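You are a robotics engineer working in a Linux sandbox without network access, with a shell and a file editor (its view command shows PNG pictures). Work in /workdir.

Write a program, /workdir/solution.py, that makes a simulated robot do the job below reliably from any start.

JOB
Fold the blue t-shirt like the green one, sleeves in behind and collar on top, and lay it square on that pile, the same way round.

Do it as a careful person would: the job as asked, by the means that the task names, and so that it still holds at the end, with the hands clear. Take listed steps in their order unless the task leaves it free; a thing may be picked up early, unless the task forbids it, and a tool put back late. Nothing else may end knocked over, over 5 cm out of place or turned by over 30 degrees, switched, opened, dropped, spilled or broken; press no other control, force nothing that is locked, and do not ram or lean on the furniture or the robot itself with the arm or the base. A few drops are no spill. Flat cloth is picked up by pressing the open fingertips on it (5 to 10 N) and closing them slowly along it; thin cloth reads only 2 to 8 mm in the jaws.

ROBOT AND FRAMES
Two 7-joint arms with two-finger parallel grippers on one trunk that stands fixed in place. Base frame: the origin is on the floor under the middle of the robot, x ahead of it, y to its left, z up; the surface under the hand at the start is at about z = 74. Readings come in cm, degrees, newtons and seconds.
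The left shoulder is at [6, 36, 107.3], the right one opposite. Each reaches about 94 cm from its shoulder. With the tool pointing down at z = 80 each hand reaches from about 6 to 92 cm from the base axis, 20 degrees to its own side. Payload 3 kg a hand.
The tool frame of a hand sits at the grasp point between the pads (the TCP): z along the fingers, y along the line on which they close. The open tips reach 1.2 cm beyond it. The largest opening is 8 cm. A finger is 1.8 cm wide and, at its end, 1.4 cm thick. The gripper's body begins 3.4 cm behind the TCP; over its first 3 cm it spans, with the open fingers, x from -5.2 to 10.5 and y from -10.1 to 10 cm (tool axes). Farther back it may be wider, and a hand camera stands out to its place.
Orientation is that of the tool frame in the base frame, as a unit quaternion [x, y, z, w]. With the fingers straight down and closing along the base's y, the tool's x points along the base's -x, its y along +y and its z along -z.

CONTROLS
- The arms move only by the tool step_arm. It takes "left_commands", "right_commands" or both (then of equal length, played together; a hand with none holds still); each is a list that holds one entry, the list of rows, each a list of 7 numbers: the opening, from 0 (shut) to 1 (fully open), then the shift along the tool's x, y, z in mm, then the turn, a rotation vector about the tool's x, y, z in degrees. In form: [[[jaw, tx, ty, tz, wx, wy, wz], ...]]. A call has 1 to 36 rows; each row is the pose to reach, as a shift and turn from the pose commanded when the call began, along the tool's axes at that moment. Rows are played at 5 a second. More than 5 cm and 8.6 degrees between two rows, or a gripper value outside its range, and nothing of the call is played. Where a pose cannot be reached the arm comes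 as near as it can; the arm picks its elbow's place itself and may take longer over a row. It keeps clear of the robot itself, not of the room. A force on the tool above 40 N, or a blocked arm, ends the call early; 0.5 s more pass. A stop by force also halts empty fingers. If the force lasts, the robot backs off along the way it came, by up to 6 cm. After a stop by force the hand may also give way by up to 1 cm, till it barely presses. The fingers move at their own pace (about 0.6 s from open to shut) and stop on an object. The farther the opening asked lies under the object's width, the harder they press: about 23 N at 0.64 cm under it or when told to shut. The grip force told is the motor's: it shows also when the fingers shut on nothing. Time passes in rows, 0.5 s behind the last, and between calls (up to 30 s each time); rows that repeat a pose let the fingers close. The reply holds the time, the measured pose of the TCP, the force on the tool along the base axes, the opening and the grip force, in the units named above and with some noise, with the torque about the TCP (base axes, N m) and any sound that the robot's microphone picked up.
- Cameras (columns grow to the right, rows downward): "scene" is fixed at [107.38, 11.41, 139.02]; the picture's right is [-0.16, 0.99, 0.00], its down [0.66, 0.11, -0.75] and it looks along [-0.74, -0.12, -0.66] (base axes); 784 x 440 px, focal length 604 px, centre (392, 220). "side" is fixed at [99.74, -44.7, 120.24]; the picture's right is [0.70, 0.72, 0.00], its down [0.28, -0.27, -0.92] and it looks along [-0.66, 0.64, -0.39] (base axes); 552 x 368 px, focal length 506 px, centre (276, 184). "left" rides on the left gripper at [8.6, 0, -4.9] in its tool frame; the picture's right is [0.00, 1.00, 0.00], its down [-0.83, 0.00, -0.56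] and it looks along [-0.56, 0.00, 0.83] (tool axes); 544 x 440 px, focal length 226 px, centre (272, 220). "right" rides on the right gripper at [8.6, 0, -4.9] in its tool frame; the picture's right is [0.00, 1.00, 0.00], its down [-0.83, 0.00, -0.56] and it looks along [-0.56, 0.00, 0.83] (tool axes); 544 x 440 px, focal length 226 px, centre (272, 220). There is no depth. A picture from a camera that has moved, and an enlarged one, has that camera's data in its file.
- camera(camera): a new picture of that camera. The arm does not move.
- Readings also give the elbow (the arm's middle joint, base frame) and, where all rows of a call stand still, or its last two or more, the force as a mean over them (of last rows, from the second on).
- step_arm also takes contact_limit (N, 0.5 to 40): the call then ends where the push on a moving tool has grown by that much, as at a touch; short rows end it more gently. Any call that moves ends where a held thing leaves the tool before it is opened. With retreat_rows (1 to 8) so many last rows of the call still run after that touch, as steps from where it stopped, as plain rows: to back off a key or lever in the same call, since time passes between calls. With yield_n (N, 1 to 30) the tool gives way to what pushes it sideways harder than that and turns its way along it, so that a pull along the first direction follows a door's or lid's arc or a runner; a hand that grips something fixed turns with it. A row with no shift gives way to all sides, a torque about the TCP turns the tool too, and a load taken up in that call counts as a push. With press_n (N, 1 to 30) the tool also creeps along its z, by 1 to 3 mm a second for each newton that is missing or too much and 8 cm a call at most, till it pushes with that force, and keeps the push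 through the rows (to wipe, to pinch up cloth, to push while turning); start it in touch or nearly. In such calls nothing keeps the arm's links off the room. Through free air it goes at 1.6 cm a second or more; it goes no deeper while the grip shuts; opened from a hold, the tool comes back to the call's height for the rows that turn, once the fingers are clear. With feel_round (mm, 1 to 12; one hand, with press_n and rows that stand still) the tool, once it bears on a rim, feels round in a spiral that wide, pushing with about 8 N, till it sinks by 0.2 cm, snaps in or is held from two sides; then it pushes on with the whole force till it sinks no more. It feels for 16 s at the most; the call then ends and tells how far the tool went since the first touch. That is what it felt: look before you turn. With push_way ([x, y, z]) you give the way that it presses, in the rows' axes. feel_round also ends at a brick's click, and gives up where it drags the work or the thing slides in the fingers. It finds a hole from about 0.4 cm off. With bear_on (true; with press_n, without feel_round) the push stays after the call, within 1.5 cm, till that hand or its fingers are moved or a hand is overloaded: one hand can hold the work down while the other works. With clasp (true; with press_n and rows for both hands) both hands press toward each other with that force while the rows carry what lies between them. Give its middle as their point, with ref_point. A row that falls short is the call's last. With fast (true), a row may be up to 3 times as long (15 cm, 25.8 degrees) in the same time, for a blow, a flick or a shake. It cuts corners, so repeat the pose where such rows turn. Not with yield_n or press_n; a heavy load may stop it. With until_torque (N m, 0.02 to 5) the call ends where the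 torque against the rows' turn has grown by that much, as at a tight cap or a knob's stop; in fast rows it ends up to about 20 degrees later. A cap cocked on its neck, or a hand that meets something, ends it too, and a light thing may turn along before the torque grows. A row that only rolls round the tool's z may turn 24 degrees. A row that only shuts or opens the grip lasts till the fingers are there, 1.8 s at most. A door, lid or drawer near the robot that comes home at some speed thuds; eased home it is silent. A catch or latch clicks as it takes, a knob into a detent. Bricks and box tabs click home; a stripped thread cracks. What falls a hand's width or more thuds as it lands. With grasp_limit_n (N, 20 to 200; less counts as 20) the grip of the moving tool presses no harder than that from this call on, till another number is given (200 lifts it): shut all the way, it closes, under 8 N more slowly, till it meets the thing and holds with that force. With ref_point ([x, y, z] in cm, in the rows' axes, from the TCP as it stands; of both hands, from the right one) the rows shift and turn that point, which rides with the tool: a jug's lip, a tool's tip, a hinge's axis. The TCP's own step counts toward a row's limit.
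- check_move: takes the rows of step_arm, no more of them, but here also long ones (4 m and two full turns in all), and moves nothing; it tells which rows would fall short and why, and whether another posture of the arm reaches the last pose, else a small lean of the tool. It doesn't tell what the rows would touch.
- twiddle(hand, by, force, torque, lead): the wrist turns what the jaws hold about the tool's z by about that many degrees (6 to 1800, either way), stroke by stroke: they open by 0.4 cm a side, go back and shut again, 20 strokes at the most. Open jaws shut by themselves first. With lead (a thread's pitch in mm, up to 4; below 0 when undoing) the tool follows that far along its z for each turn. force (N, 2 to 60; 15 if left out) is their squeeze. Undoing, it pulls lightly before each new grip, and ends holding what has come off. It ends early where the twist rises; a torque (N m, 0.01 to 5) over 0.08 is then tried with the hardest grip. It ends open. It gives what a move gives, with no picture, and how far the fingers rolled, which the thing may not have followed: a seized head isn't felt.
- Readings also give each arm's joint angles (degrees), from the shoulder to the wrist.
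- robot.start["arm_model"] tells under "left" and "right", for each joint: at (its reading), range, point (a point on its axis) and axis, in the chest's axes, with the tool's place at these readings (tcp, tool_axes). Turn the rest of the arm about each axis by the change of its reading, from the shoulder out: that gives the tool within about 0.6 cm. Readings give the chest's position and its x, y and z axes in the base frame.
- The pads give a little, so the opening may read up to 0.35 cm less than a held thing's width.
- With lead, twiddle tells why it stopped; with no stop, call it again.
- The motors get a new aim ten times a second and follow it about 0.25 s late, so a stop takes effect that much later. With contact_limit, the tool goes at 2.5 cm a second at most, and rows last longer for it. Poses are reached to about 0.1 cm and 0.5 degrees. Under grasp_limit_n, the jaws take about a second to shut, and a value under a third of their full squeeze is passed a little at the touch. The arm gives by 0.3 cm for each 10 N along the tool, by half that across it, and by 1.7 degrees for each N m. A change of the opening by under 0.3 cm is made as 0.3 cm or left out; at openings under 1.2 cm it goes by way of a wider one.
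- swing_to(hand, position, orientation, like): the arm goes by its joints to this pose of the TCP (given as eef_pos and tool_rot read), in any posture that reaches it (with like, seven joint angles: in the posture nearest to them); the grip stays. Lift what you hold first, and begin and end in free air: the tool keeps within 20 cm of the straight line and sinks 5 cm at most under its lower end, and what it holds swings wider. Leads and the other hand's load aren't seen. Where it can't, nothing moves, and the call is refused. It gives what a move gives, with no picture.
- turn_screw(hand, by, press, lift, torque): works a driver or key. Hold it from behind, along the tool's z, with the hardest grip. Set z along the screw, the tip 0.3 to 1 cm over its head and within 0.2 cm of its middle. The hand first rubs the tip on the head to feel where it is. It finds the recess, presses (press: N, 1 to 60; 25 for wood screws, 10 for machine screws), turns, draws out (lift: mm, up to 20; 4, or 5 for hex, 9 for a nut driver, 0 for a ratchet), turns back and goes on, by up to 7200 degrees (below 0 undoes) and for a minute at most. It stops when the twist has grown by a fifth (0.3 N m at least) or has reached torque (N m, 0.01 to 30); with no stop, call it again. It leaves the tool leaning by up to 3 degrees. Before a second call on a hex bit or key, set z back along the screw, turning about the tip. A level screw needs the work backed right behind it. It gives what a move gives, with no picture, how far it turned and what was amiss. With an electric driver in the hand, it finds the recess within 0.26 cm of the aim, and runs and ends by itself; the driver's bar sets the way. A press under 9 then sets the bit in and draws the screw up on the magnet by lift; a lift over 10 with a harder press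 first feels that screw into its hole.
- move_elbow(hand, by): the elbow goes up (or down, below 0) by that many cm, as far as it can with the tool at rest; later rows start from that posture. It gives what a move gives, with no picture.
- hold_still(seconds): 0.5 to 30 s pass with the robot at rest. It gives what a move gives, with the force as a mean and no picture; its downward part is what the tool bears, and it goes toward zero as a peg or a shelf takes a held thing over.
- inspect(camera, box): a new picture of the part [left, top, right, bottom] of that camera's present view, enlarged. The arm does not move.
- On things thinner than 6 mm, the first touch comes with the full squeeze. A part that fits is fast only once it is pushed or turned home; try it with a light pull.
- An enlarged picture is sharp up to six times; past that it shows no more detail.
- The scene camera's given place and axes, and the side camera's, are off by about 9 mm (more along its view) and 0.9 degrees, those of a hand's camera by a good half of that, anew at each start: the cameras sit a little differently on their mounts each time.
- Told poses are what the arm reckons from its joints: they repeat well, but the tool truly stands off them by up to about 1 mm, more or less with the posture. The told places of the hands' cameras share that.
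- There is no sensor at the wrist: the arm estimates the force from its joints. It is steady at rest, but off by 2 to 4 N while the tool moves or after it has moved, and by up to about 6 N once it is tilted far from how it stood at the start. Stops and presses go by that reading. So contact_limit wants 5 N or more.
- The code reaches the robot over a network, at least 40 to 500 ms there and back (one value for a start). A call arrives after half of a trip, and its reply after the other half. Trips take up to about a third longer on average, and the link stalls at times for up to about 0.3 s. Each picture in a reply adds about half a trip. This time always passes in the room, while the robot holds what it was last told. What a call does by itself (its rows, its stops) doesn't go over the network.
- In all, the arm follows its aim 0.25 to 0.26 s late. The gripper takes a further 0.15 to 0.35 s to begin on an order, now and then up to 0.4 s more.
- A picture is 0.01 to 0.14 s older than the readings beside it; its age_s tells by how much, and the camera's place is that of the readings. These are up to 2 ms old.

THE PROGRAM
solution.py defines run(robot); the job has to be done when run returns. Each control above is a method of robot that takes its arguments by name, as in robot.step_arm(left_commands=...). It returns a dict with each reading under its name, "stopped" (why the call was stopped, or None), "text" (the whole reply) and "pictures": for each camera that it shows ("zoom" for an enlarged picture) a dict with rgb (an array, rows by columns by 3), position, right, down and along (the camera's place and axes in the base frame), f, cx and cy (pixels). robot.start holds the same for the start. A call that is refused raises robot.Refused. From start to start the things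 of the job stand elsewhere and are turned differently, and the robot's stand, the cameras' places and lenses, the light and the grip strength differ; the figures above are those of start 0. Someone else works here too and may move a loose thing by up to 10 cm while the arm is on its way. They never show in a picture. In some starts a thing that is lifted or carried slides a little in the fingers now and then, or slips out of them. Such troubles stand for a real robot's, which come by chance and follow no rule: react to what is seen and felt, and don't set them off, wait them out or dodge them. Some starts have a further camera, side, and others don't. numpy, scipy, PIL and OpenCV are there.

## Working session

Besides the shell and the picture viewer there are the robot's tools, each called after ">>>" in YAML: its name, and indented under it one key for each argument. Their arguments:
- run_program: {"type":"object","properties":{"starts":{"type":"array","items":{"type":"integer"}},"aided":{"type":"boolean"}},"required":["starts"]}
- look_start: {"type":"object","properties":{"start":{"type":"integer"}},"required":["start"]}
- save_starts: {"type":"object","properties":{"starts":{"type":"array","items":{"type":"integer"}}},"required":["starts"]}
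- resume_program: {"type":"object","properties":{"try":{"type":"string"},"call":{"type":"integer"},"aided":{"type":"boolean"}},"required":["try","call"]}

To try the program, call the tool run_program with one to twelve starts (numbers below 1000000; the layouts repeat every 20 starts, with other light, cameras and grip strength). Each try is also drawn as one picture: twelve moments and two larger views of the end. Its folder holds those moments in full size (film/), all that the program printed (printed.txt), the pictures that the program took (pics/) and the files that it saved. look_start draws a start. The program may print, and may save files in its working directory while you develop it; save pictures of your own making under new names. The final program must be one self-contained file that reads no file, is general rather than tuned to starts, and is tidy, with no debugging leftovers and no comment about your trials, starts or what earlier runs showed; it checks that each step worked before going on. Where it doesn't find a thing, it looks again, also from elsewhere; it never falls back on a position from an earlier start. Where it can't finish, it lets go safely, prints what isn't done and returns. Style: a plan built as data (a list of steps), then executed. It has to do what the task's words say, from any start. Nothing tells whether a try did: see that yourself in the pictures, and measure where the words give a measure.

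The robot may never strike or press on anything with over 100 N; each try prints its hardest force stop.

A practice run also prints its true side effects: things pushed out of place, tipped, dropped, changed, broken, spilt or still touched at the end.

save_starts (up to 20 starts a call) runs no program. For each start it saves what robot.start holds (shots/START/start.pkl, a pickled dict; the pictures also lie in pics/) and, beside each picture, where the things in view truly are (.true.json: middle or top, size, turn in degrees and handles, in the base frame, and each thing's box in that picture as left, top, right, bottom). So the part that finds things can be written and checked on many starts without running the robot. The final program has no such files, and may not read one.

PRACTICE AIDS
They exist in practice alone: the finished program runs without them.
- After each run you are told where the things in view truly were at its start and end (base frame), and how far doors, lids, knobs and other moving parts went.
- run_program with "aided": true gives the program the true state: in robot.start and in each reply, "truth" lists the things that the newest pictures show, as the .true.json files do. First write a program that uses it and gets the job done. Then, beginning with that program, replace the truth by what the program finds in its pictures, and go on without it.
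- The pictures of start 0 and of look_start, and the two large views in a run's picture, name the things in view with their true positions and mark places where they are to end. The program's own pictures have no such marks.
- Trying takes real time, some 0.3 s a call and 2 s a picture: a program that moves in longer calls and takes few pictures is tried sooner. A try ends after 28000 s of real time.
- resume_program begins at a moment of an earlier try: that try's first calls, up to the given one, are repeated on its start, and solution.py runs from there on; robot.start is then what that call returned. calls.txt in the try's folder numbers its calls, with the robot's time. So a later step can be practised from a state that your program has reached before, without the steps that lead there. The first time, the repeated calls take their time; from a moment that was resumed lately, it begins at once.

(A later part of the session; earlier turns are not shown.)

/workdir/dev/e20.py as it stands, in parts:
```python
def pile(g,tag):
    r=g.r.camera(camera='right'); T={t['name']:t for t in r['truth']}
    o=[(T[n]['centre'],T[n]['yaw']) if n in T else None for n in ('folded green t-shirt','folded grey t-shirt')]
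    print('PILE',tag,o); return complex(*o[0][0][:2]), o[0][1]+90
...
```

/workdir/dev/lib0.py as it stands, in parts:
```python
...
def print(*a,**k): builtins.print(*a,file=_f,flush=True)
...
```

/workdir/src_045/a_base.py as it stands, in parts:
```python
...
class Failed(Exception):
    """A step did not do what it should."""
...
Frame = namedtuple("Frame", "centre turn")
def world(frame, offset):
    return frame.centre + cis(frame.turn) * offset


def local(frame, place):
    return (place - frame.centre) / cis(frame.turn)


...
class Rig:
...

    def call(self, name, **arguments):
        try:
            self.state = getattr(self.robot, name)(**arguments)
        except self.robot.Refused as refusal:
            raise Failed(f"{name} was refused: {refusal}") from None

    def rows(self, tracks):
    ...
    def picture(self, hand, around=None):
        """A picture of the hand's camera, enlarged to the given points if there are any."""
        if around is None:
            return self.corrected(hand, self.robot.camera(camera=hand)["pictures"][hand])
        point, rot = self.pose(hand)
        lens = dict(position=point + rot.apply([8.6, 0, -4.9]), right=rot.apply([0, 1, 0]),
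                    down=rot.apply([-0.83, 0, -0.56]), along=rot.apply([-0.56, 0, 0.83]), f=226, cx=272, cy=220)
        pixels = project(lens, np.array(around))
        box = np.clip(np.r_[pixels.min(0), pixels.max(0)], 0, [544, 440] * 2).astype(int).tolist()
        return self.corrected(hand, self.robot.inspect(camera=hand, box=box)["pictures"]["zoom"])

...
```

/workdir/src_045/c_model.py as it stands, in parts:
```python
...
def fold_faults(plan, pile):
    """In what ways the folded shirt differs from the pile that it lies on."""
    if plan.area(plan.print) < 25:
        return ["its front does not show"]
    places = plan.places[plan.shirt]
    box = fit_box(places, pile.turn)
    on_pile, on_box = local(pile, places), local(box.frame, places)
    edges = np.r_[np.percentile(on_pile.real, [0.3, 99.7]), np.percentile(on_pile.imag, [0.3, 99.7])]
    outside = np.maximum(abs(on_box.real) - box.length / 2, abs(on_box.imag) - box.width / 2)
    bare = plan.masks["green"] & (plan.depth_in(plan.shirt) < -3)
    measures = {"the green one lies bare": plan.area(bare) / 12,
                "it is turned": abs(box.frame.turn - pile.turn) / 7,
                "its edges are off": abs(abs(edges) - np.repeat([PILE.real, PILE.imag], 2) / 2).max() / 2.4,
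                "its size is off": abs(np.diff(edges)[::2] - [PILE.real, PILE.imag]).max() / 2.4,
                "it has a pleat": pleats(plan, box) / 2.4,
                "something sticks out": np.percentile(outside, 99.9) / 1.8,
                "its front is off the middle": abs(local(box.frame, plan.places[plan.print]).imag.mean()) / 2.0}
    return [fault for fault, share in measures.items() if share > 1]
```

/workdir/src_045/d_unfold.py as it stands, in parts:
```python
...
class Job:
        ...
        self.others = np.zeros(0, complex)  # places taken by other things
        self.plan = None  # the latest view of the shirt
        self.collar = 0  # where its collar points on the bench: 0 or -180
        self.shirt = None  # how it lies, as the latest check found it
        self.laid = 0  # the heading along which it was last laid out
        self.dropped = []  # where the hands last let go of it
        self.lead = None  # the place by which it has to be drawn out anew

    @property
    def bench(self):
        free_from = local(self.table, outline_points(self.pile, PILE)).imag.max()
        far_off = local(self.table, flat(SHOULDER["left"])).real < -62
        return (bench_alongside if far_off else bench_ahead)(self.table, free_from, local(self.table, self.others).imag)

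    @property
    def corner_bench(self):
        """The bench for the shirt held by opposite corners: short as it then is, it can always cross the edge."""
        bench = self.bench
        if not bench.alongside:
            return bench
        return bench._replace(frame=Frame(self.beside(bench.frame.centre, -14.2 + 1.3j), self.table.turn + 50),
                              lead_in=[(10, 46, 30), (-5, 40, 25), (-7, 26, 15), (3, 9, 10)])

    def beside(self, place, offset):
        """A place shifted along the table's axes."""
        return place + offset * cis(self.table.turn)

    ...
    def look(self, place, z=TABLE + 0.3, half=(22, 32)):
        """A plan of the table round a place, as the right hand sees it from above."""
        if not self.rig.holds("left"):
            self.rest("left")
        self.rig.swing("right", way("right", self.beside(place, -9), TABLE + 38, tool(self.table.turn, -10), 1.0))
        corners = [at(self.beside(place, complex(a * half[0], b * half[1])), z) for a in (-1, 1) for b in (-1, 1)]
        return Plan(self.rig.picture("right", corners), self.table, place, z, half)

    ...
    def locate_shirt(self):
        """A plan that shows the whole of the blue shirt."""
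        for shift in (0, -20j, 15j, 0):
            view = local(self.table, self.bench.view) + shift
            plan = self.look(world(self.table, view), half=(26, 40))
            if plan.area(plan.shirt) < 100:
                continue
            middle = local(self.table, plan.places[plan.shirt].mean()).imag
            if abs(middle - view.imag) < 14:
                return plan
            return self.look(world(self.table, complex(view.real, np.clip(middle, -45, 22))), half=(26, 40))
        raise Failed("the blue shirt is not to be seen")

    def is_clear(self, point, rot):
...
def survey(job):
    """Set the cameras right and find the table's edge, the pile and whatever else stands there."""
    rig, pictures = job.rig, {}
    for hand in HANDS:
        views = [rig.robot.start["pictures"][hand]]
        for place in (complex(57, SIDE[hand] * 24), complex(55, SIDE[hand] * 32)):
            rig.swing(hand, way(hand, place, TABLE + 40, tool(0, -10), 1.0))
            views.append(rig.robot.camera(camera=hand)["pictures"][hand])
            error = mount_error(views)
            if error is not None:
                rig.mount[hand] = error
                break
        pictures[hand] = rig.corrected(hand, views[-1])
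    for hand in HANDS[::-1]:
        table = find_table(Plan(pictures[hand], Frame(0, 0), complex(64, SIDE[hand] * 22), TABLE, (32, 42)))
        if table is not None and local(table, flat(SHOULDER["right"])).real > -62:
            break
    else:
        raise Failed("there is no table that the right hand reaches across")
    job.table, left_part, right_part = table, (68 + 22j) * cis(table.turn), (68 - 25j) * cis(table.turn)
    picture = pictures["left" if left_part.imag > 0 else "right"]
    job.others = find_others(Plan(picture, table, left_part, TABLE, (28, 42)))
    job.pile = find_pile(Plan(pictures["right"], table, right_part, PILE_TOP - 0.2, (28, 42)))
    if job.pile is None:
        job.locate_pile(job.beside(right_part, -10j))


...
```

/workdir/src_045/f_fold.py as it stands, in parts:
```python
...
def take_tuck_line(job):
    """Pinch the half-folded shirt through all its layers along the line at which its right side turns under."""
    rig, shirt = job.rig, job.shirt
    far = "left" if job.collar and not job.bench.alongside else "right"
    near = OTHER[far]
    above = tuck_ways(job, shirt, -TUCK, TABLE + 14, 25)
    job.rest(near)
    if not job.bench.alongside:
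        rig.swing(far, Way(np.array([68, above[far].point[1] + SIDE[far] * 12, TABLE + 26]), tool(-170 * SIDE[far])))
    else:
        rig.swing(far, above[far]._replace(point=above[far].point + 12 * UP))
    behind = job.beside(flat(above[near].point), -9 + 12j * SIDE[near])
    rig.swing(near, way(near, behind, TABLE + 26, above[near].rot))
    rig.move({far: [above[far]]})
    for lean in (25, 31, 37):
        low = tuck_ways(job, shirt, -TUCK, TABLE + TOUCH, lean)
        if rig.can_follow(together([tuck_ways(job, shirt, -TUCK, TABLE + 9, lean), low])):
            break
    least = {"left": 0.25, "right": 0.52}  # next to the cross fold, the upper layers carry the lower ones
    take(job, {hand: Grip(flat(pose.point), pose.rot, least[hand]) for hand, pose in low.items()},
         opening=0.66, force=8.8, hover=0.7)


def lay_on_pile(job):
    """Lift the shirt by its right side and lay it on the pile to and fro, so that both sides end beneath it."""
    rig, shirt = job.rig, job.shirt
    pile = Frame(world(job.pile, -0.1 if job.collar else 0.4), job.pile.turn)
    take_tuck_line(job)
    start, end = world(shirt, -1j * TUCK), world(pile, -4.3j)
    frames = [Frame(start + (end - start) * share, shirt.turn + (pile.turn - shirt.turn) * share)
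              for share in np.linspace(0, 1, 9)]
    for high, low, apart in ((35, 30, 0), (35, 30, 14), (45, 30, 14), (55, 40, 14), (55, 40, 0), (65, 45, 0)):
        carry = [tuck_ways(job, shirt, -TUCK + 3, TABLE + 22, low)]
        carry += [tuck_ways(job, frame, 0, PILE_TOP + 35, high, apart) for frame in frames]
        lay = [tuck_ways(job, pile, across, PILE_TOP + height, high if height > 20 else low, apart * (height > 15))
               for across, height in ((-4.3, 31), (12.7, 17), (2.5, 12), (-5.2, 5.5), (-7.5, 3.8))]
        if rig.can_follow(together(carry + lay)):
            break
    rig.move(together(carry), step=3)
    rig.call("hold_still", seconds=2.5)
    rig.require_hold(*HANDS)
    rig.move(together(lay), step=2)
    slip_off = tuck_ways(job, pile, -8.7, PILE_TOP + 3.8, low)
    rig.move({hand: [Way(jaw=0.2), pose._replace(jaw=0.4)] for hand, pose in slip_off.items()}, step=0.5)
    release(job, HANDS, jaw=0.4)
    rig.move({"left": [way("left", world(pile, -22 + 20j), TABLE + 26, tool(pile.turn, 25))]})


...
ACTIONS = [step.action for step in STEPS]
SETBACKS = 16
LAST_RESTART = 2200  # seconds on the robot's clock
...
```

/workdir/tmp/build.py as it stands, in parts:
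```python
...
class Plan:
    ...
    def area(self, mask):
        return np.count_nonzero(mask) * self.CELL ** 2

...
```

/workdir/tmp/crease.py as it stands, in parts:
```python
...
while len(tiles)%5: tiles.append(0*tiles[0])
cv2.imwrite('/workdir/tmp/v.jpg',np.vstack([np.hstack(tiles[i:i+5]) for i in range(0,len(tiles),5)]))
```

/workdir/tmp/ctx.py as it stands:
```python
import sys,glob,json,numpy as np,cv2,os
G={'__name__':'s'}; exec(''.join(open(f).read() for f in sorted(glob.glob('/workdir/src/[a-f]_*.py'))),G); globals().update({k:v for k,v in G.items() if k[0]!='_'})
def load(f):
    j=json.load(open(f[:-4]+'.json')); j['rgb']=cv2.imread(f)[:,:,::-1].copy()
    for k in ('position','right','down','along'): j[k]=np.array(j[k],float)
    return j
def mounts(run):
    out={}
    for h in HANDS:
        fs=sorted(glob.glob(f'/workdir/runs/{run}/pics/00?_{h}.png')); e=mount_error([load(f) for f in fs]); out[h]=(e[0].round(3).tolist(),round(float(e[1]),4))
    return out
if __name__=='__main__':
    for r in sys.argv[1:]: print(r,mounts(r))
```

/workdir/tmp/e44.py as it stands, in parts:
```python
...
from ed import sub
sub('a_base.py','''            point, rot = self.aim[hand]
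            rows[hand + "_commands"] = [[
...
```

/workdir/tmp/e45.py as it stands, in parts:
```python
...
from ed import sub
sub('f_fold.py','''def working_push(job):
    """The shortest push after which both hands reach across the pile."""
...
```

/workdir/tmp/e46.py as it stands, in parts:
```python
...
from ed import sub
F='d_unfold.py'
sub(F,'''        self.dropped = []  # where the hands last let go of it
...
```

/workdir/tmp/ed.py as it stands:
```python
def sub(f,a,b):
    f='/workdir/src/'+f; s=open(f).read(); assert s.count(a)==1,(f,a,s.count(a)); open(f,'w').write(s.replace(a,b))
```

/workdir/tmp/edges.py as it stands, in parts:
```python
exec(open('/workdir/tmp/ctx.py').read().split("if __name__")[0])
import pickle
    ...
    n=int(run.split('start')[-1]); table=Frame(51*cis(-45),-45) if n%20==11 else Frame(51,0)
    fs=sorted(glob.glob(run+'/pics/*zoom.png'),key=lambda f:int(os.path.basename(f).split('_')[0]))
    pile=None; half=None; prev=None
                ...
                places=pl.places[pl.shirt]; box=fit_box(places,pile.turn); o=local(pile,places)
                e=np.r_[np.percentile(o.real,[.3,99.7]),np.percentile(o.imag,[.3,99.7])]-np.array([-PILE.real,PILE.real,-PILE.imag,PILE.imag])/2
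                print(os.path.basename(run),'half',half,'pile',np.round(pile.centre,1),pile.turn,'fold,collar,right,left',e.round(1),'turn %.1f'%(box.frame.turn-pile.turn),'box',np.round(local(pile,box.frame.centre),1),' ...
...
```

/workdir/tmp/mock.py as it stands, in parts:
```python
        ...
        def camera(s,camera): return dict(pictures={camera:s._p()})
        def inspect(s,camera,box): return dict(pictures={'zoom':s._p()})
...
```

```bash
cd /workdir && cat > tmp/e48.py <<'EOF'
import sys; sys.path.insert(0,'/workdir/tmp')
from ed import sub
sub('f_fold.py','''    pile = Frame(world(job.pile, -0.1 if job.collar else 0.4), job.pile.turn)
''','''    pile = Frame(world(job.pile, complex(0.2 if job.faces_away else 0.9, 0.8)), job.pile.turn - 2.5)
''')
sub('f_fold.py','''    far = "left" if job.collar and not job.bench.alongside else "right"
''','''    far = "left" if job.faces_away else "right"
''')
sub('d_unfold.py','''    def beside(self, place, offset):''','''    @property
    def faces_away(self):
        """Whether the shirt has to be turned right round on its way to the pile."""
        return self.collar != 0 and not self.bench.alongside

    def beside(self, place, offset):''')
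sub('d_unfold.py','''            if plan.area(plan.shirt) < 100:
                continue
            middle = local(self.table, plan.places[plan.shirt].mean()).imag
            if abs(middle - view.imag) < 14:
                return plan
            return self.look(world(self.table, complex(view.real, np.clip(middle, -45, 22))), half=(26, 40))
''','''            if plan.area(plan.shirt) < 100:
                continue
            middle = local(self.table, plan.places[plan.shirt].mean()).imag
            if abs(middle - view.imag) > 14:
                plan = self.look(world(self.table, complex(view.real, np.clip(middle, -45, 22))), half=(26, 40))
            if plan.area(plan.shirt) >= 100:
                return plan
''')
sub('a_base.py','''    def call(self, name, **arguments):
        try:
            self.state = getattr(self.robot, name)(**arguments)
        except self.robot.Refused as refusal:
            raise Failed(f"{name} was refused: {refusal}") from None
''','''    def ask(self, name, **arguments):
        try:
            return getattr(self.robot, name)(**arguments)
        except self.robot.Refused as refusal:
            raise Failed(f"{name} was refused: {refusal}") from None

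    def call(self, name, **arguments):
        self.state = self.ask(name, **arguments)
''')
sub('a_base.py','''self.robot.camera(camera=hand)["pictures"][hand])''','''self.ask("camera", camera=hand)["pictures"][hand])''')
sub('a_base.py','''self.robot.inspect(camera=hand, box=box)["pictures"]["zoom"])''','''self.ask("inspect", camera=hand, box=box)["pictures"]["zoom"])''')
sub('d_unfold.py','''rig.robot.camera(camera=hand)["pictures"][hand]''','''rig.ask("camera", camera=hand)["pictures"][hand]''')
sub('c_model.py','''    edges = np.r_[np.percentile(on_pile.real, [0.3, 99.7]), np.percentile(on_pile.imag, [0.3, 99.7])]
''','''    edges = np.r_[np.percentile(on_pile.real, [0.1, 99.9]), np.percentile(on_pile.imag, [0.1, 99.9])]
''')
sub('f_fold.py','SETBACKS = 16','SETBACKS = 18')
EOF
python3 tmp/e48.py; sed -i 's/\[\.3,99\.7\]/[.1,99.9]/g' tmp/edges.py; cat src/[a-f]_*.py > solution.py; python3 -m pyflakes solution.py 2>&1 | head; awk 'length>120' solution.py; wc -l solution.py; cat src/[a-f]_*.py dev/hook.py > tmp/build.py && python3 tmp/mock.py /workdir/tmp/build.py 2>&1 | grep -c "Traceback\|Error"; python3 tmp/mock.py /workdir/tmp/build.py 1 2>&1 | head -24 | cut -c1-150;  python3 tmp/edges.py 045 | cut -c1-210 | sed -E 's/(-?[0-9]+\.[0-9])[0-9]{5,}/\1/'
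```

```text
python3.13: No module named pyflakes
1376 solution.py
0
[    0] STEP look over the table
[    1] STEP draw the shirt out by two opposite corners
[    2] STEP lay it out by its shoulders
[    2] STEP lay it out by its hem with the print up
[    2] SEE shows_print False
[    2] FAILED see_body<run<run the shirt does not lie flat with its print up
[    2] SEE retreat 2
[    2] STEP lay it out by its shoulders
[    2] STEP lay it out by its hem with the print up
[    3] STEP fold it in half
[    3] STEP bring the pile within reach of both hands
[    3] STEP lay the shirt on the pile with the sleeves behind
[    3] SEE fold_faults []
[    3] STEP put the pile back
[    3] END

Not done: lay the shirt on the pile with the sleeves behind (the shirt does not lie neatly on the pile: its front does not show).
[    0] STEP look over the table
[    1] STEP draw the shirt out by two opposite corners
[    2] STEP lay it out by its shoulders
[    2] STEP lay it out by its hem with the print up
[    2] SEE shows_print True
[    2] STEP fold it in half
[    2] STEP bring the pile within reach of both hands
045_start103 half 0 pile (73.5-22.4j) -7.0 fold,collar,right,left [ 0.1 -1.1 -0.6 -0.8] turn 3.0 box (-0.7-0.8j) 20.5x18.3 print -0.5 pleat 0.0 []
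045_start109 half -180 pile (71-25.1j) -6.6 fold,collar,right,left [ 0.2 -0.4 -1.1 -0.2] turn 5.4 box (-0.4-0.8j) 20.6x18.9 print -0.9 pleat 0.1 []
045_start110 half 0 pile (73.3-23.4j) -6.7 fold,collar,right,left [ 0.3 -0.5 -0.8 -0.8] turn 3.1 box (-0.5-0.8j) 21.0x18.3 print -0.7 pleat 0.0 []
045_start112 half 0 pile (72.1-24.7j) -6.9 fold,collar,right,left [ 0.7 -1.  -1.2 -1. ] turn 1.8 box (-0.3-1.2j) 20.7x18.7 print 0.1 pleat 0.7 []
045_start115 half -180 pile (73.4-22.4j) -7.0 fold,collar,right,left [-0.5 -1.1 -1.  -0.4] turn 4.1 box (-1.2-0.8j) 20.8x18.9 print -0.5 pleat 0.0 []
045_start116 half 0 pile (69.4-25.4j) -7.7 fold,collar,right,left [-0.1 -1.3 -0.9 -0.1] turn 3.3 box (-0.9-0.6j) 20.7x19.0 print -0.9 pleat 0.1 []
045_start119 half -180 pile (67-27.1j) -7.4 fold,collar,right,left [ 1.1  0.6 -1.4 -0.9] turn 0.7 box (0.5-1.3j) 21.4x18.8 print -0.7 pleat 0.0 []
045_start131 half -135 pile (39.3-52.9j) -52.3 fold,collar,right,left [-0.8 -1.7 -1.1 -2. ] turn 3.6 box (-1.3-1.9j) 21.0x17.2 print 0.3 pleat 0.0 []
045_start151 half -135 pile (42.1-51.6j) -53.4 fold,collar,right,left [-0.1 -2.4 -0.8 -1.3] turn 2.6 box (-1.5-1.4j) 20.0x17.6 print 0.5 pleat 0.8 ['its edges are off']
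mean [ 0.11 -0.99 -0.98 -0.85  3.07] sd [0.53 0.8  0.24 0.54 1.26] 9
```

```bash
cd /workdir && sed -n '/^def tuck_ways/,/^def parking_place/p;/^def take_tuck_line/,/^def see_neat/p' src/f_fold.py; tail -5 runs/045_start103/calls.txt | cut -c1-200
```

```text
def tuck_ways(job, frame, across, z, lean, apart=0):
    """Poses of both hands on a line along a folded shirt.

    To keep the arms clear of each other, the nearer hand leans back, and each leans out to its side by apart.
    """
    near = 1 if job.bench.alongside else (1 + cis(frame.turn).real) / 2
    rots = {"left": tool(frame.turn, lean * near), "right": tool(frame.turn + 180, lean * (1 - near))}
    tilt = {hand: tool(0, apart, job.table.turn - 90 * SIDE[hand]) * tool(0).inv() for hand in HANDS}
    return {hand: way(hand, world(frame, complex(TUCK_GRIPS[hand], across)), z, tilt[hand] * rots[hand])
            for hand in HANDS}


def parking_place(job):
def take_tuck_line(job):
    """Pinch the half-folded shirt through all its layers along the line at which its right side turns under."""
    rig, shirt = job.rig, job.shirt
    far = "left" if job.faces_away else "right"
    near = OTHER[far]
    above = tuck_ways(job, shirt, -TUCK, TABLE + 14, 25)
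    job.rest(near)
    if not job.bench.alongside:
        rig.swing(far, Way(np.array([68, above[far].point[1] + SIDE[far] * 12, TABLE + 26]), tool(-170 * SIDE[far])))
    else:
        rig.swing(far, above[far]._replace(point=above[far].point + 12 * UP))
    behind = job.beside(flat(above[near].point), -9 + 12j * SIDE[near])
    rig.swing(near, way(near, behind, TABLE + 26, above[near].rot))
    rig.move({far: [above[far]]})
    for lean in (25, 31, 37):
        low = tuck_ways(job, shirt, -TUCK, TABLE + TOUCH, lean)
        if rig.can_follow(together([tuck_ways(job, shirt, -TUCK, TABLE + 9, lean), low])):
            break
    least = {"left": 0.25, "right": 0.52}  # next to the cross fold, the upper layers carry the lower ones
    take(job, {hand: Grip(flat(pose.point), pose.rot, least[hand]) for hand, pose in low.items()},
         opening=0.66, force=8.8, hover=0.7)


def lay_on_pile(job):
    """Lift the shirt by its right side and lay it on the pile to and fro, so that both sides end beneath it."""
    rig, shirt = job.rig, job.shirt
    pile = Frame(world(job.pile, complex(0.2 if job.faces_away else 0.9, 0.8)), job.pile.turn - 2.5)
    take_tuck_line(job)
    start, end = world(shirt, -1j * TUCK), world(pile, -4.3j)
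    frames = [Frame(start + (end - start) * share, shirt.turn + (pile.turn - shirt.turn) * share)
              for share in np.linspace(0, 1, 9)]
    for high, low, apart in ((35, 30, 0), (35, 30, 14), (45, 30, 14), (55, 40, 14), (55, 40, 0), (65, 45, 0)):
        carry = [tuck_ways(job, shirt, -TUCK + 3, TABLE + 22, low)]
        carry += [tuck_ways(job, frame, 0, PILE_TOP + 35, high, apart) for frame in frames]
        lay = [tuck_ways(job, pile, across, PILE_TOP + height, high if height > 20 else low, apart * (height > 15))
               for across, height in ((-4.3, 31), (12.7, 17), (2.5, 12), (-5.2, 5.5), (-7.5, 3.8))]
        if rig.can_follow(together(carry + lay)):
            break
    rig.move(together(carry), step=3)
    rig.call("hold_still", seconds=2.5)
    rig.require_hold(*HANDS)
    rig.move(together(lay), step=2)
    slip_off = tuck_ways(job, pile, -8.7, PILE_TOP + 3.8, low)
    rig.move({hand: [Way(jaw=0.2), pose._replace(jaw=0.4)] for hand, pose in slip_off.items()}, step=0.5)
    release(job, HANDS, jaw=0.4)
    rig.move({"left": [way("left", world(pile, -22 + 20j), TABLE + 26, tool(pile.turn, 25))]})


def see_neat(job):
159 371.2 s step_arm
160 372.9 s step_arm
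161 375.7 s swing_to
162 375.8 s inspect
163 378.3 s swing_to
```

```bash
cd /workdir && sed -i 's/faces_away/needs_turning/g' src/*.py && python3 - <<'EOF'
import sys; sys.path.insert(0,'/workdir/tmp')
from ed import sub
sub('f_fold.py','''    pile = Frame(world(job.pile, complex(0.2 if job.needs_turning else 0.9, 0.8)), job.pile.turn - 2.5)
''','''    allowance = complex(0.2 if job.needs_turning else 0.9, 0.8)  # the cloth is drawn after the hands as it settles
    pile = Frame(world(job.pile, allowance), job.pile.turn - 2.5)
''')
EOF
cat src/[a-f]_*.py > solution.py; awk 'length>120' solution.py; python3 tmp/mock.py /workdir/solution.py 2>&1 | grep -c "Traceback\|Error"; python3 - <<'EOF'
import ast,re
s=open('/workdir/solution.py').read(); t=ast.parse(s)
names=[n.name for n in ast.walk(t) if isinstance(n,(ast.FunctionDef,ast.ClassDef))]+[x.id for n in t.body if isinstance(n,ast.Assign) for x in n.targets if isinstance(x,ast.Name)]
print('unused',[n for n in names if len(re.findall(r'\b'+n+r'\b',s))<2])
EOF
rm -rf src_046; cp -r src src_046; cp solution.py clean_046.py
```

```text
0
unused ['run']
```

>>> run_program:
  starts: [300,301,302,303,304,305,306,307,308,309,310,311]

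```text
start 300: the program ran to its end; ended at 556 s after 211 calls; force stops 0; side effects: none; picture: runs/046_start300/film.png
truly, at the start (base frame, cm): blue t-shirt middle [68.2, 2.8, 76.6], its own corners (two of the hem, then the upper outer ends) [[70.1, 2.5, 74.1], [65.6, 7.4, 74.1], [62.8, 10.6, 74.5], [76.1, -3.2, 74.1]], the middle of its top edge [66.0, 14.0, 74.1], 24% lying open; folded green t-shirt middle [67.4, -37.0, 77.1], turned -96.0 degrees; folded grey t-shirt middle [68.4, -37.3, 75.0], turned -99.0 degrees; tub middle [85.0, 45.5, 76.5], turned -90.0 degrees
truly, at the end (base frame, cm): blue t-shirt middle [66.1, -36.5, 79.5], its own corners (two of the hem, then the upper outer ends) [[75.1, -37.8, 78.3], [77.6, -41.6, 78.4], [69.2, -32.2, 79.2], [65.1, -37.2, 78.2]], the middle of its top edge [75.9, -38.3, 79.3], 28% lying open; folded green t-shirt middle [67.5, -36.9, 77.1], turned -98.0 degrees; folded grey t-shirt middle [68.5, -37.4, 75.0], turned -100.0 degrees

start 301: the program ran to its end; ended at 394 s after 154 calls; force stops 0; side effects: none; picture: runs/046_start301/film.png
truly, at the start (base frame, cm): blue t-shirt middle [68.4, 0.3, 76.6], its own corners (two of the hem, then the upper outer ends) [[70.2, -0.2, 74.1], [66.5, 5.3, 74.1], [64.1, 8.8, 74.5], [75.5, -6.6, 74.1]], the middle of its top edge [67.6, 11.8, 74.1], 24% lying open; folded green t-shirt middle [69.9, -35.4, 77.1], turned -66.0 degrees; folded grey t-shirt middle [70.6, -34.7, 75.0], turned -68.0 degrees
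truly, at the end (base frame, cm): blue t-shirt middle [69.9, -35.4, 79.4], its own corners (two of the hem, then the upper outer ends) [[78.0, -30.0, 78.3], [78.6, -33.2, 78.3], [70.5, -28.8, 79.1], [72.5, -34.5, 78.2]], the middle of its top edge [80.7, -32.0, 78.1], 28% lying open; folded green t-shirt middle [69.6, -35.3, 77.1], turned -66.0 degrees; folded grey t-shirt middle [70.4, -34.9, 75.0], turned -68.0 degrees

start 302: the program ran to its end; ended at 635 s after 246 calls; force stops 0; side effects: none; picture: runs/046_start302/film.png
truly, at the start (base frame, cm): blue t-shirt middle [71.2, 4.5, 76.6], its own corners (two of the hem, then the upper outer ends) [[72.9, 3.8, 74.1], [69.9, 9.7, 74.1], [68.0, 13.5, 74.5], [77.3, -3.2, 74.1]], the middle of its top edge [71.9, 16.0, 74.1], 24% lying open; folded green t-shirt middle [69.6, -34.8, 77.1], turned -87.0 degrees; folded grey t-shirt middle [70.7, -34.3, 75.0], turned -90.0 degrees; tub middle [85.0, 40.5, 76.5], turned -90.0 degrees
truly, at the end (base frame, cm): blue t-shirt middle [69.0, -35.1, 79.5], its own corners (two of the hem, then the upper outer ends) [[78.7, -34.1, 78.3], [79.4, -36.3, 78.3], [71.4, -29.6, 79.4], [70.5, -36.1, 78.2]], the middle of its top edge [79.9, -35.3, 79.2], 26% lying open; folded green t-shirt middle [69.4, -35.0, 77.1], turned -88.0 degrees; folded grey t-shirt middle [70.4, -34.7, 75.0], turned -90.0 degrees

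start 303: the program ran to its end; ended at 347 s after 130 calls; force stops 0; side effects: none; picture: runs/046_start303/film.png
truly, at the start (base frame, cm): blue t-shirt middle [69.4, 1.4, 76.6], its own corners (two of the hem, then the upper outer ends) [[71.2, 0.8, 74.1], [67.5, 6.4, 74.1], [65.1, 9.8, 74.5], [76.4, -5.6, 74.1]], the middle of its top edge [68.7, 12.8, 74.1], 24% lying open; folded green t-shirt middle [73.4, -36.4, 77.1], turned -82.0 degrees; folded grey t-shirt middle [74.6, -35.4, 75.0], turned -85.0 degrees
truly, at the end (base frame, cm): blue t-shirt middle [74.1, -37.1, 79.5], its own corners (two of the hem, then the upper outer ends) [[84.2, -32.5, 78.3], [81.2, -39.4, 78.5], [77.5, -32.4, 79.2], [78.4, -38.3, 78.2]], the middle of its top edge [84.7, -39.5, 79.3], 28% lying open; folded green t-shirt middle [73.4, -36.5, 77.1], turned -84.0 degrees; folded grey t-shirt middle [74.6, -35.7, 75.0], turned -85.0 degrees

start 304: the program ran to its end; ended at 292 s after 122 calls; force stops 0; side effects: none; picture: runs/046_start304/film.png
truly, at the start (base frame, cm): blue t-shirt middle [66.7, 17.2, 76.6], its own corners (two of the hem, then the upper outer ends) [[68.5, 16.9, 74.1], [64.3, 22.0, 74.1], [61.6, 25.3, 74.5], [74.3, 11.0, 74.1]], the middle of its top edge [64.9, 28.6, 74.1], 24% lying open; folded green t-shirt middle [69.4, -30.0, 77.1], turned -100.0 degrees; folded grey t-shirt middle [70.4, -30.3, 75.0], turned -103.0 degrees; wooden peg middle [90.0, -22.5, 74.8], turned -10.0 degrees; tub middle [85.0, 50.5, 76.5], turned -90.0 degrees
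truly, at the end (base frame, cm): blue t-shirt middle [69.6, -29.7, 79.4], its own corners (two of the hem, then the upper outer ends) [[80.7, -29.0, 78.3], [77.5, -34.3, 78.4], [72.3, -24.6, 79.1], [73.0, -32.2, 78.2]], the middle of its top edge [79.4, -34.9, 78.8], 28% lying open; folded green t-shirt middle [69.3, -29.9, 77.1], turned -102.0 degrees; folded grey t-shirt middle [70.3, -30.2, 75.0], turned -103.0 degrees

start 305: the program ran to its end; ended at 621 s after 211 calls; force stops 0; side effects: none; picture: runs/046_start305/film.png
truly, at the start (base frame, cm): blue t-shirt middle [68.2, 16.9, 76.6], its own corners (two of the hem, then the upper outer ends) [[70.1, 16.7, 74.1], [65.3, 21.4, 74.1], [62.3, 24.4, 74.5], [76.5, 11.5, 74.1]], the middle of its top edge [65.2, 28.0, 74.1], 24% lying open; folded green t-shirt middle [66.4, -16.7, 77.1], turned -92.0 degrees; folded grey t-shirt middle [67.4, -16.6, 75.0], turned -94.0 degrees; wooden peg middle [90.0, -22.5, 74.8], turned -10.0 degrees
truly, at the end (base frame, cm): blue t-shirt middle [66.7, -16.3, 79.6], its own corners (two of the hem, then the upper outer ends) [[76.6, -17.5, 78.4], [75.1, -20.2, 79.7], [68.6, -12.2, 80.0], [67.7, -15.7, 78.2]], the middle of its top edge [77.4, -17.8, 80.1], 27% lying open; folded green t-shirt middle [66.4, -16.7, 77.1], turned -92.0 degrees

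start 306: the program ran to its end; ended at 334 s after 132 calls; force stops 0; side effects: none; picture: runs/046_start306/film.png
truly, at the start (base frame, cm): blue t-shirt middle [66.9, -5.6, 76.6], its own corners (two of the hem, then the upper outer ends) [[68.4, -6.8, 74.1], [66.9, -0.3, 74.1], [65.9, 3.8, 74.5], [71.0, -14.6, 74.1]], the middle of its top edge [70.3, 5.4, 74.1], 24% lying open; folded green t-shirt middle [69.8, -34.1, 77.1], turned -83.0 degrees; folded grey t-shirt middle [71.0, -33.2, 75.0], turned -86.0 degrees; tub middle [85.0, 40.5, 76.5], turned -90.0 degrees; wooden peg middle [90.0, -32.5, 74.8], turned -10.0 degrees
truly, at the end (base frame, cm): blue t-shirt middle [70.9, -33.3, 79.6], its own corners (two of the hem, then the upper outer ends) [[78.6, -32.8, 78.6], [79.6, -37.0, 78.5], [74.9, -29.5, 80.4], [72.2, -33.0, 78.2]], the middle of its top edge [81.8, -32.5, 78.3], 28% lying open; folded green t-shirt middle [69.7, -34.1, 77.1], turned -85.0 degrees; folded grey t-shirt middle [70.9, -33.3, 75.0], turned -86.0 degrees

start 307: the program ran to its end; ended at 570 s after 233 calls; force stops 0; side effects: none; picture: runs/046_start307/film.png
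truly, at the start (base frame, cm): blue t-shirt middle [69.2, -3.6, 76.6], its own corners (two of the hem, then the upper outer ends) [[70.9, -4.4, 74.1], [68.2, 1.7, 74.1], [66.5, 5.5, 74.5], [74.9, -11.6, 74.1]], the middle of its top edge [70.6, 7.9, 74.1], 24% lying open; folded green t-shirt middle [69.6, -36.1, 77.1], turned -82.0 degrees; folded grey t-shirt middle [70.7, -35.0, 75.0], turned -84.0 degrees; tub middle [85.0, 40.5, 76.5], turned -90.0 degrees
truly, at the end (base frame, cm): blue t-shirt middle [69.3, -36.4, 79.6], its own corners (two of the hem, then the upper outer ends) [[78.5, -34.6, 78.3], [76.4, -37.1, 78.9], [73.4, -31.7, 79.7], [70.3, -36.4, 78.3]], the middle of its top edge [80.1, -34.0, 78.3], 26% lying open; folded green t-shirt middle [69.7, -36.1, 77.1], turned -83.0 degrees; folded grey t-shirt middle [70.8, -35.3, 75.0], turned -85.0 degrees

start 308: the program ran to its end; ended at 635 s after 236 calls; force stops 0; side effects: none; picture: runs/046_start308/film.png
truly, at the start (base frame, cm): blue t-shirt middle [67.8, -9.3, 76.6], its own corners (two of the hem, then the upper outer ends) [[69.7, -9.7, 74.1], [65.6, -4.4, 74.1], [62.9, -1.2, 74.5], [75.4, -15.7, 74.1]], the middle of its top edge [66.3, 2.1, 74.1], 24% lying open; folded green t-shirt middle [71.3, -30.7, 77.1], turned -101.0 degrees; folded grey t-shirt middle [72.2, -30.9, 75.0], turned -104.0 degrees; tub middle [85.0, 35.5, 76.5], turned -90.0 degrees
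truly, at the end (base frame, cm): blue t-shirt middle [71.9, -31.1, 79.7], its own corners (two of the hem, then the upper outer ends) [[80.3, -31.9, 78.3], [77.0, -36.2, 79.7], [76.8, -27.6, 79.4], [72.7, -31.9, 78.3]], the middle of its top edge [83.0, -34.4, 78.4], 27% lying open; folded green t-shirt middle [71.4, -30.7, 77.1], turned -103.0 degrees; folded grey t-shirt middle [72.3, -31.2, 75.0], turned -104.0 degrees

start 309: the program ran to its end; ended at 453 s after 181 calls; force stops 0; side effects: none; picture: runs/046_start309/film.png
truly, at the start (base frame, cm): blue t-shirt middle [71.2, -7.7, 76.6], its own corners (two of the hem, then the upper outer ends) [[72.6, -9.0, 74.1], [71.7, -2.4, 74.1], [71.1, 1.8, 74.5], [74.5, -17.1, 74.1]], the middle of its top edge [75.7, 2.9, 74.1], 24% lying open; folded green t-shirt middle [68.8, -48.3, 77.1], turned -106.0 degrees; folded grey t-shirt middle [69.8, -48.2, 75.0], turned -109.0 degrees
truly, at the end (base frame, cm): blue t-shirt middle [68.9, -48.4, 79.5], its own corners (two of the hem, then the upper outer ends) [[78.5, -48.1, 78.3], [76.1, -51.4, 78.9], [72.3, -44.2, 79.5], [72.1, -50.3, 78.3]], the middle of its top edge [79.0, -53.6, 78.1], 28% lying open; folded green t-shirt middle [68.6, -48.2, 77.1], turned -105.0 degrees; folded grey t-shirt middle [69.4, -48.5, 75.0], turned -106.0 degrees

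start 310: the program ran to its end; ended at 792 s after 334 calls; force stops 0; side effects: none; picture: runs/046_start310/film.png
truly, at the start (base frame, cm): blue t-shirt middle [76.2, -3.7, 76.6], its own corners (two of the hem, then the upper outer ends) [[77.7, -4.8, 74.1], [76.0, 1.6, 74.1], [74.8, 5.7, 74.5], [80.5, -12.6, 74.1]], the middle of its top edge [79.2, 7.4, 74.1], 24% lying open; folded green t-shirt middle [73.4, -30.9, 77.1], turned -86.0 degrees; folded grey t-shirt middle [74.6, -30.3, 75.0], turned -89.0 degrees
truly, at the end (base frame, cm): blue t-shirt middle [73.9, -30.7, 79.5], its own corners (two of the hem, then the upper outer ends) [[83.5, -27.6, 78.3], [83.5, -33.8, 79.1], [76.6, -27.2, 79.1], [75.8, -32.1, 78.2]], the middle of its top edge [84.7, -31.8, 79.6], 28% lying open; folded green t-shirt middle [73.4, -30.9, 77.1], turned -88.0 degrees; folded grey t-shirt middle [74.5, -30.6, 75.0], turned -90.0 degrees

start 311: the program ran to its end; ended at 643 s after 284 calls; force stops 0; side effects: none; picture: runs/046_start311/film.png
truly, at the start (base frame, cm): blue t-shirt middle [50.5, -47.7, 76.6], its own corners (two of the hem, then the upper outer ends) [[50.6, -49.6, 74.1], [54.4, -44.1, 74.1], [56.8, -40.6, 74.5], [46.5, -56.8, 74.1]], the middle of its top edge [60.9, -42.9, 74.1], 24% lying open; folded green t-shirt middle [21.7, -77.9, 77.1], turned -119.0 degrees; folded grey t-shirt middle [23.2, -77.7, 75.0], turned -122.0 degrees
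truly, at the end (base frame, cm): blue t-shirt middle [20.7, -77.5, 79.7], its own corners (two of the hem, then the upper outer ends) [[29.6, -81.1, 78.3], [27.9, -83.6, 78.9], [25.2, -75.0, 80.8], [23.7, -78.7, 78.3]], the middle of its top edge [29.8, -83.9, 79.8], 27% lying open; folded green t-shirt middle [20.9, -77.4, 77.1], turned -118.0 degrees; folded grey t-shirt middle [21.9, -77.6, 75.0], turned -118.0 degrees; wooden peg middle [40.7, -86.6, 74.8], turned -55.0 degrees
```

```bash
cd /workdir; cat runs/046_start*/printed.txt; python3 tmp/edges.py 046 | cut -c1-230 | sed -E 's/(-?[0-9]+\.[0-9])[0-9]{5,}/\1/'; ls runs/046_start300 runs/046_start300/film; python3 - <<'EOF'
import glob,os,cv2,numpy as np
ims=[]
for r in sorted(glob.glob('/workdir/runs/046_start*')):
    f=sorted(glob.glob(r+'/pics/*zoom.png'),key=lambda f:int(os.path.basename(f).split('_')[0]))[-1]
    im=cv2.imread(f); h,w=im.shape[:2]
    b=(im[...,0].astype(int)>1.3*im[...,2]); ys,xs=np.nonzero(b); cy,cx=int(np.median(ys)),int(np.median(xs)); s=int(0.85*np.sqrt(b.sum()))+10
    im=cv2.copyMakeBorder(im,s,s,s,s,0)[cy:cy+2*s,cx:cx+2*s]; im=cv2.resize(im,(440,440),interpolation=cv2.INTER_CUBIC); cv2.putText(im,r[-3:],(5,25),0,0.8,(0,0,0),2); ims.append(im)
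cv2.imwrite('/workdir/tmp/v.jpg',np.vstack([np.hstack(ims[i:i+4]) for i in (0,4,8)]))
EOF
```

```text
046_start300 half 0 pile (68.7-26.3j) -7.4 fold,collar,right,left [-0.1 -0.9 -0.1  0.3] turn 0.9 box (-0.6+0.1j) 21.6x19.0 print -0.4 pleat 0.0 []
046_start301 half 0 pile (67.4-24j) 0.9 fold,collar,right,left [ 0.8 -0.2 -0.1 -0.8] turn -2.2 box -0.3j 21.0x17.7 print -0.4 pleat 0.8 []
046_start302 half 0 pile (70.7-25.8j) -7.6 fold,collar,right,left [ 0.5  0.   0.4 -0.5] turn -1.3 box (-0.2-0j) 21.4x17.7 print -0.1 pleat 0.8 []
046_start303 half 0 pile (74.2-23.9j) -7.7 fold,collar,right,left [ 0.7 -0.4 -1.2 -0.7] turn -6.1 box (0.2-0.6j) 20.6x18.6 print -0.7 pleat 1.4 []
046_start304 half 0 pile (70.8-24.9j) -7.4 fold,collar,right,left [ 0.7 -0.  -0.1  0.4] turn -5.8 box (0.3+0.3j) 20.6x18.8 print -1.4 pleat 0.0 []
046_start305 half -180 pile (66.9-16.4j) -1.8 fold,collar,right,left [ 1.2  0.4 -0.3  1. ] turn -2.7 box (0.7+0.3j) 21.3x19.4 print -0.9 pleat 0.0 []
046_start306 half -180 pile (70.6-24.6j) -6.5 fold,collar,right,left [1.6 0.6 0.  0.4] turn -1.4 box (0.8+0.4j) 21.3x18.4 print -0.1 pleat 0.0 []
046_start307 half 0 pile (70.1-26j) -7.8 fold,collar,right,left [ 0.5 -1.5  0.6 -1.3] turn 0.5 box (-0.7-0.3j) 20.1x16.6 print 0.5 pleat 0.0 []
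046_start308 half -180 pile (72.6-24j) -7.0 fold,collar,right,left [ 1.1  1.  -0.5 -0.4] turn -5.1 box (0.8-0.2j) 21.1x18.3 print -1.1 pleat 1.0 []
046_start309 half 0 pile (71.3-24j) -7.4 fold,collar,right,left [ 0.6 -0.2 -0.2 -0.4] turn -4.2 box (0.2-0.1j) 20.9x18.3 print -0.1 pleat 0.0 []
046_start310 half -180 pile (74.5-22.2j) -7.7 fold,collar,right,left [ 1.3  0.4 -0.4  0.4] turn -2.4 box (0.6+0.2j) 21.0x19.0 print -0.7 pleat 0.6 []
046_start311 half -135 pile (39.3-52.7j) -52.7 fold,collar,right,left [ 0.6  0.4 -0.7 -0.1] turn -1.1 box (0.2-0.4j) 21.9x18.8 print -0.0 pleat 1.7 []
mean [ 0.79 -0.02 -0.19 -0.14 -2.57] sd [0.44 0.64 0.45 0.62 2.21] 12
runs/046_start300:
calls.txt
film
film.png
pics
printed.txt
solution.py

runs/046_start300/film:
00_0s.png
01_28s.png
02_52s.png
03_78s.png
04_104s.png
05_135s.png
06_183s.png
07_228s.png
08_290s.png
09_367s.png
10_455s.png
11_556s.png
```

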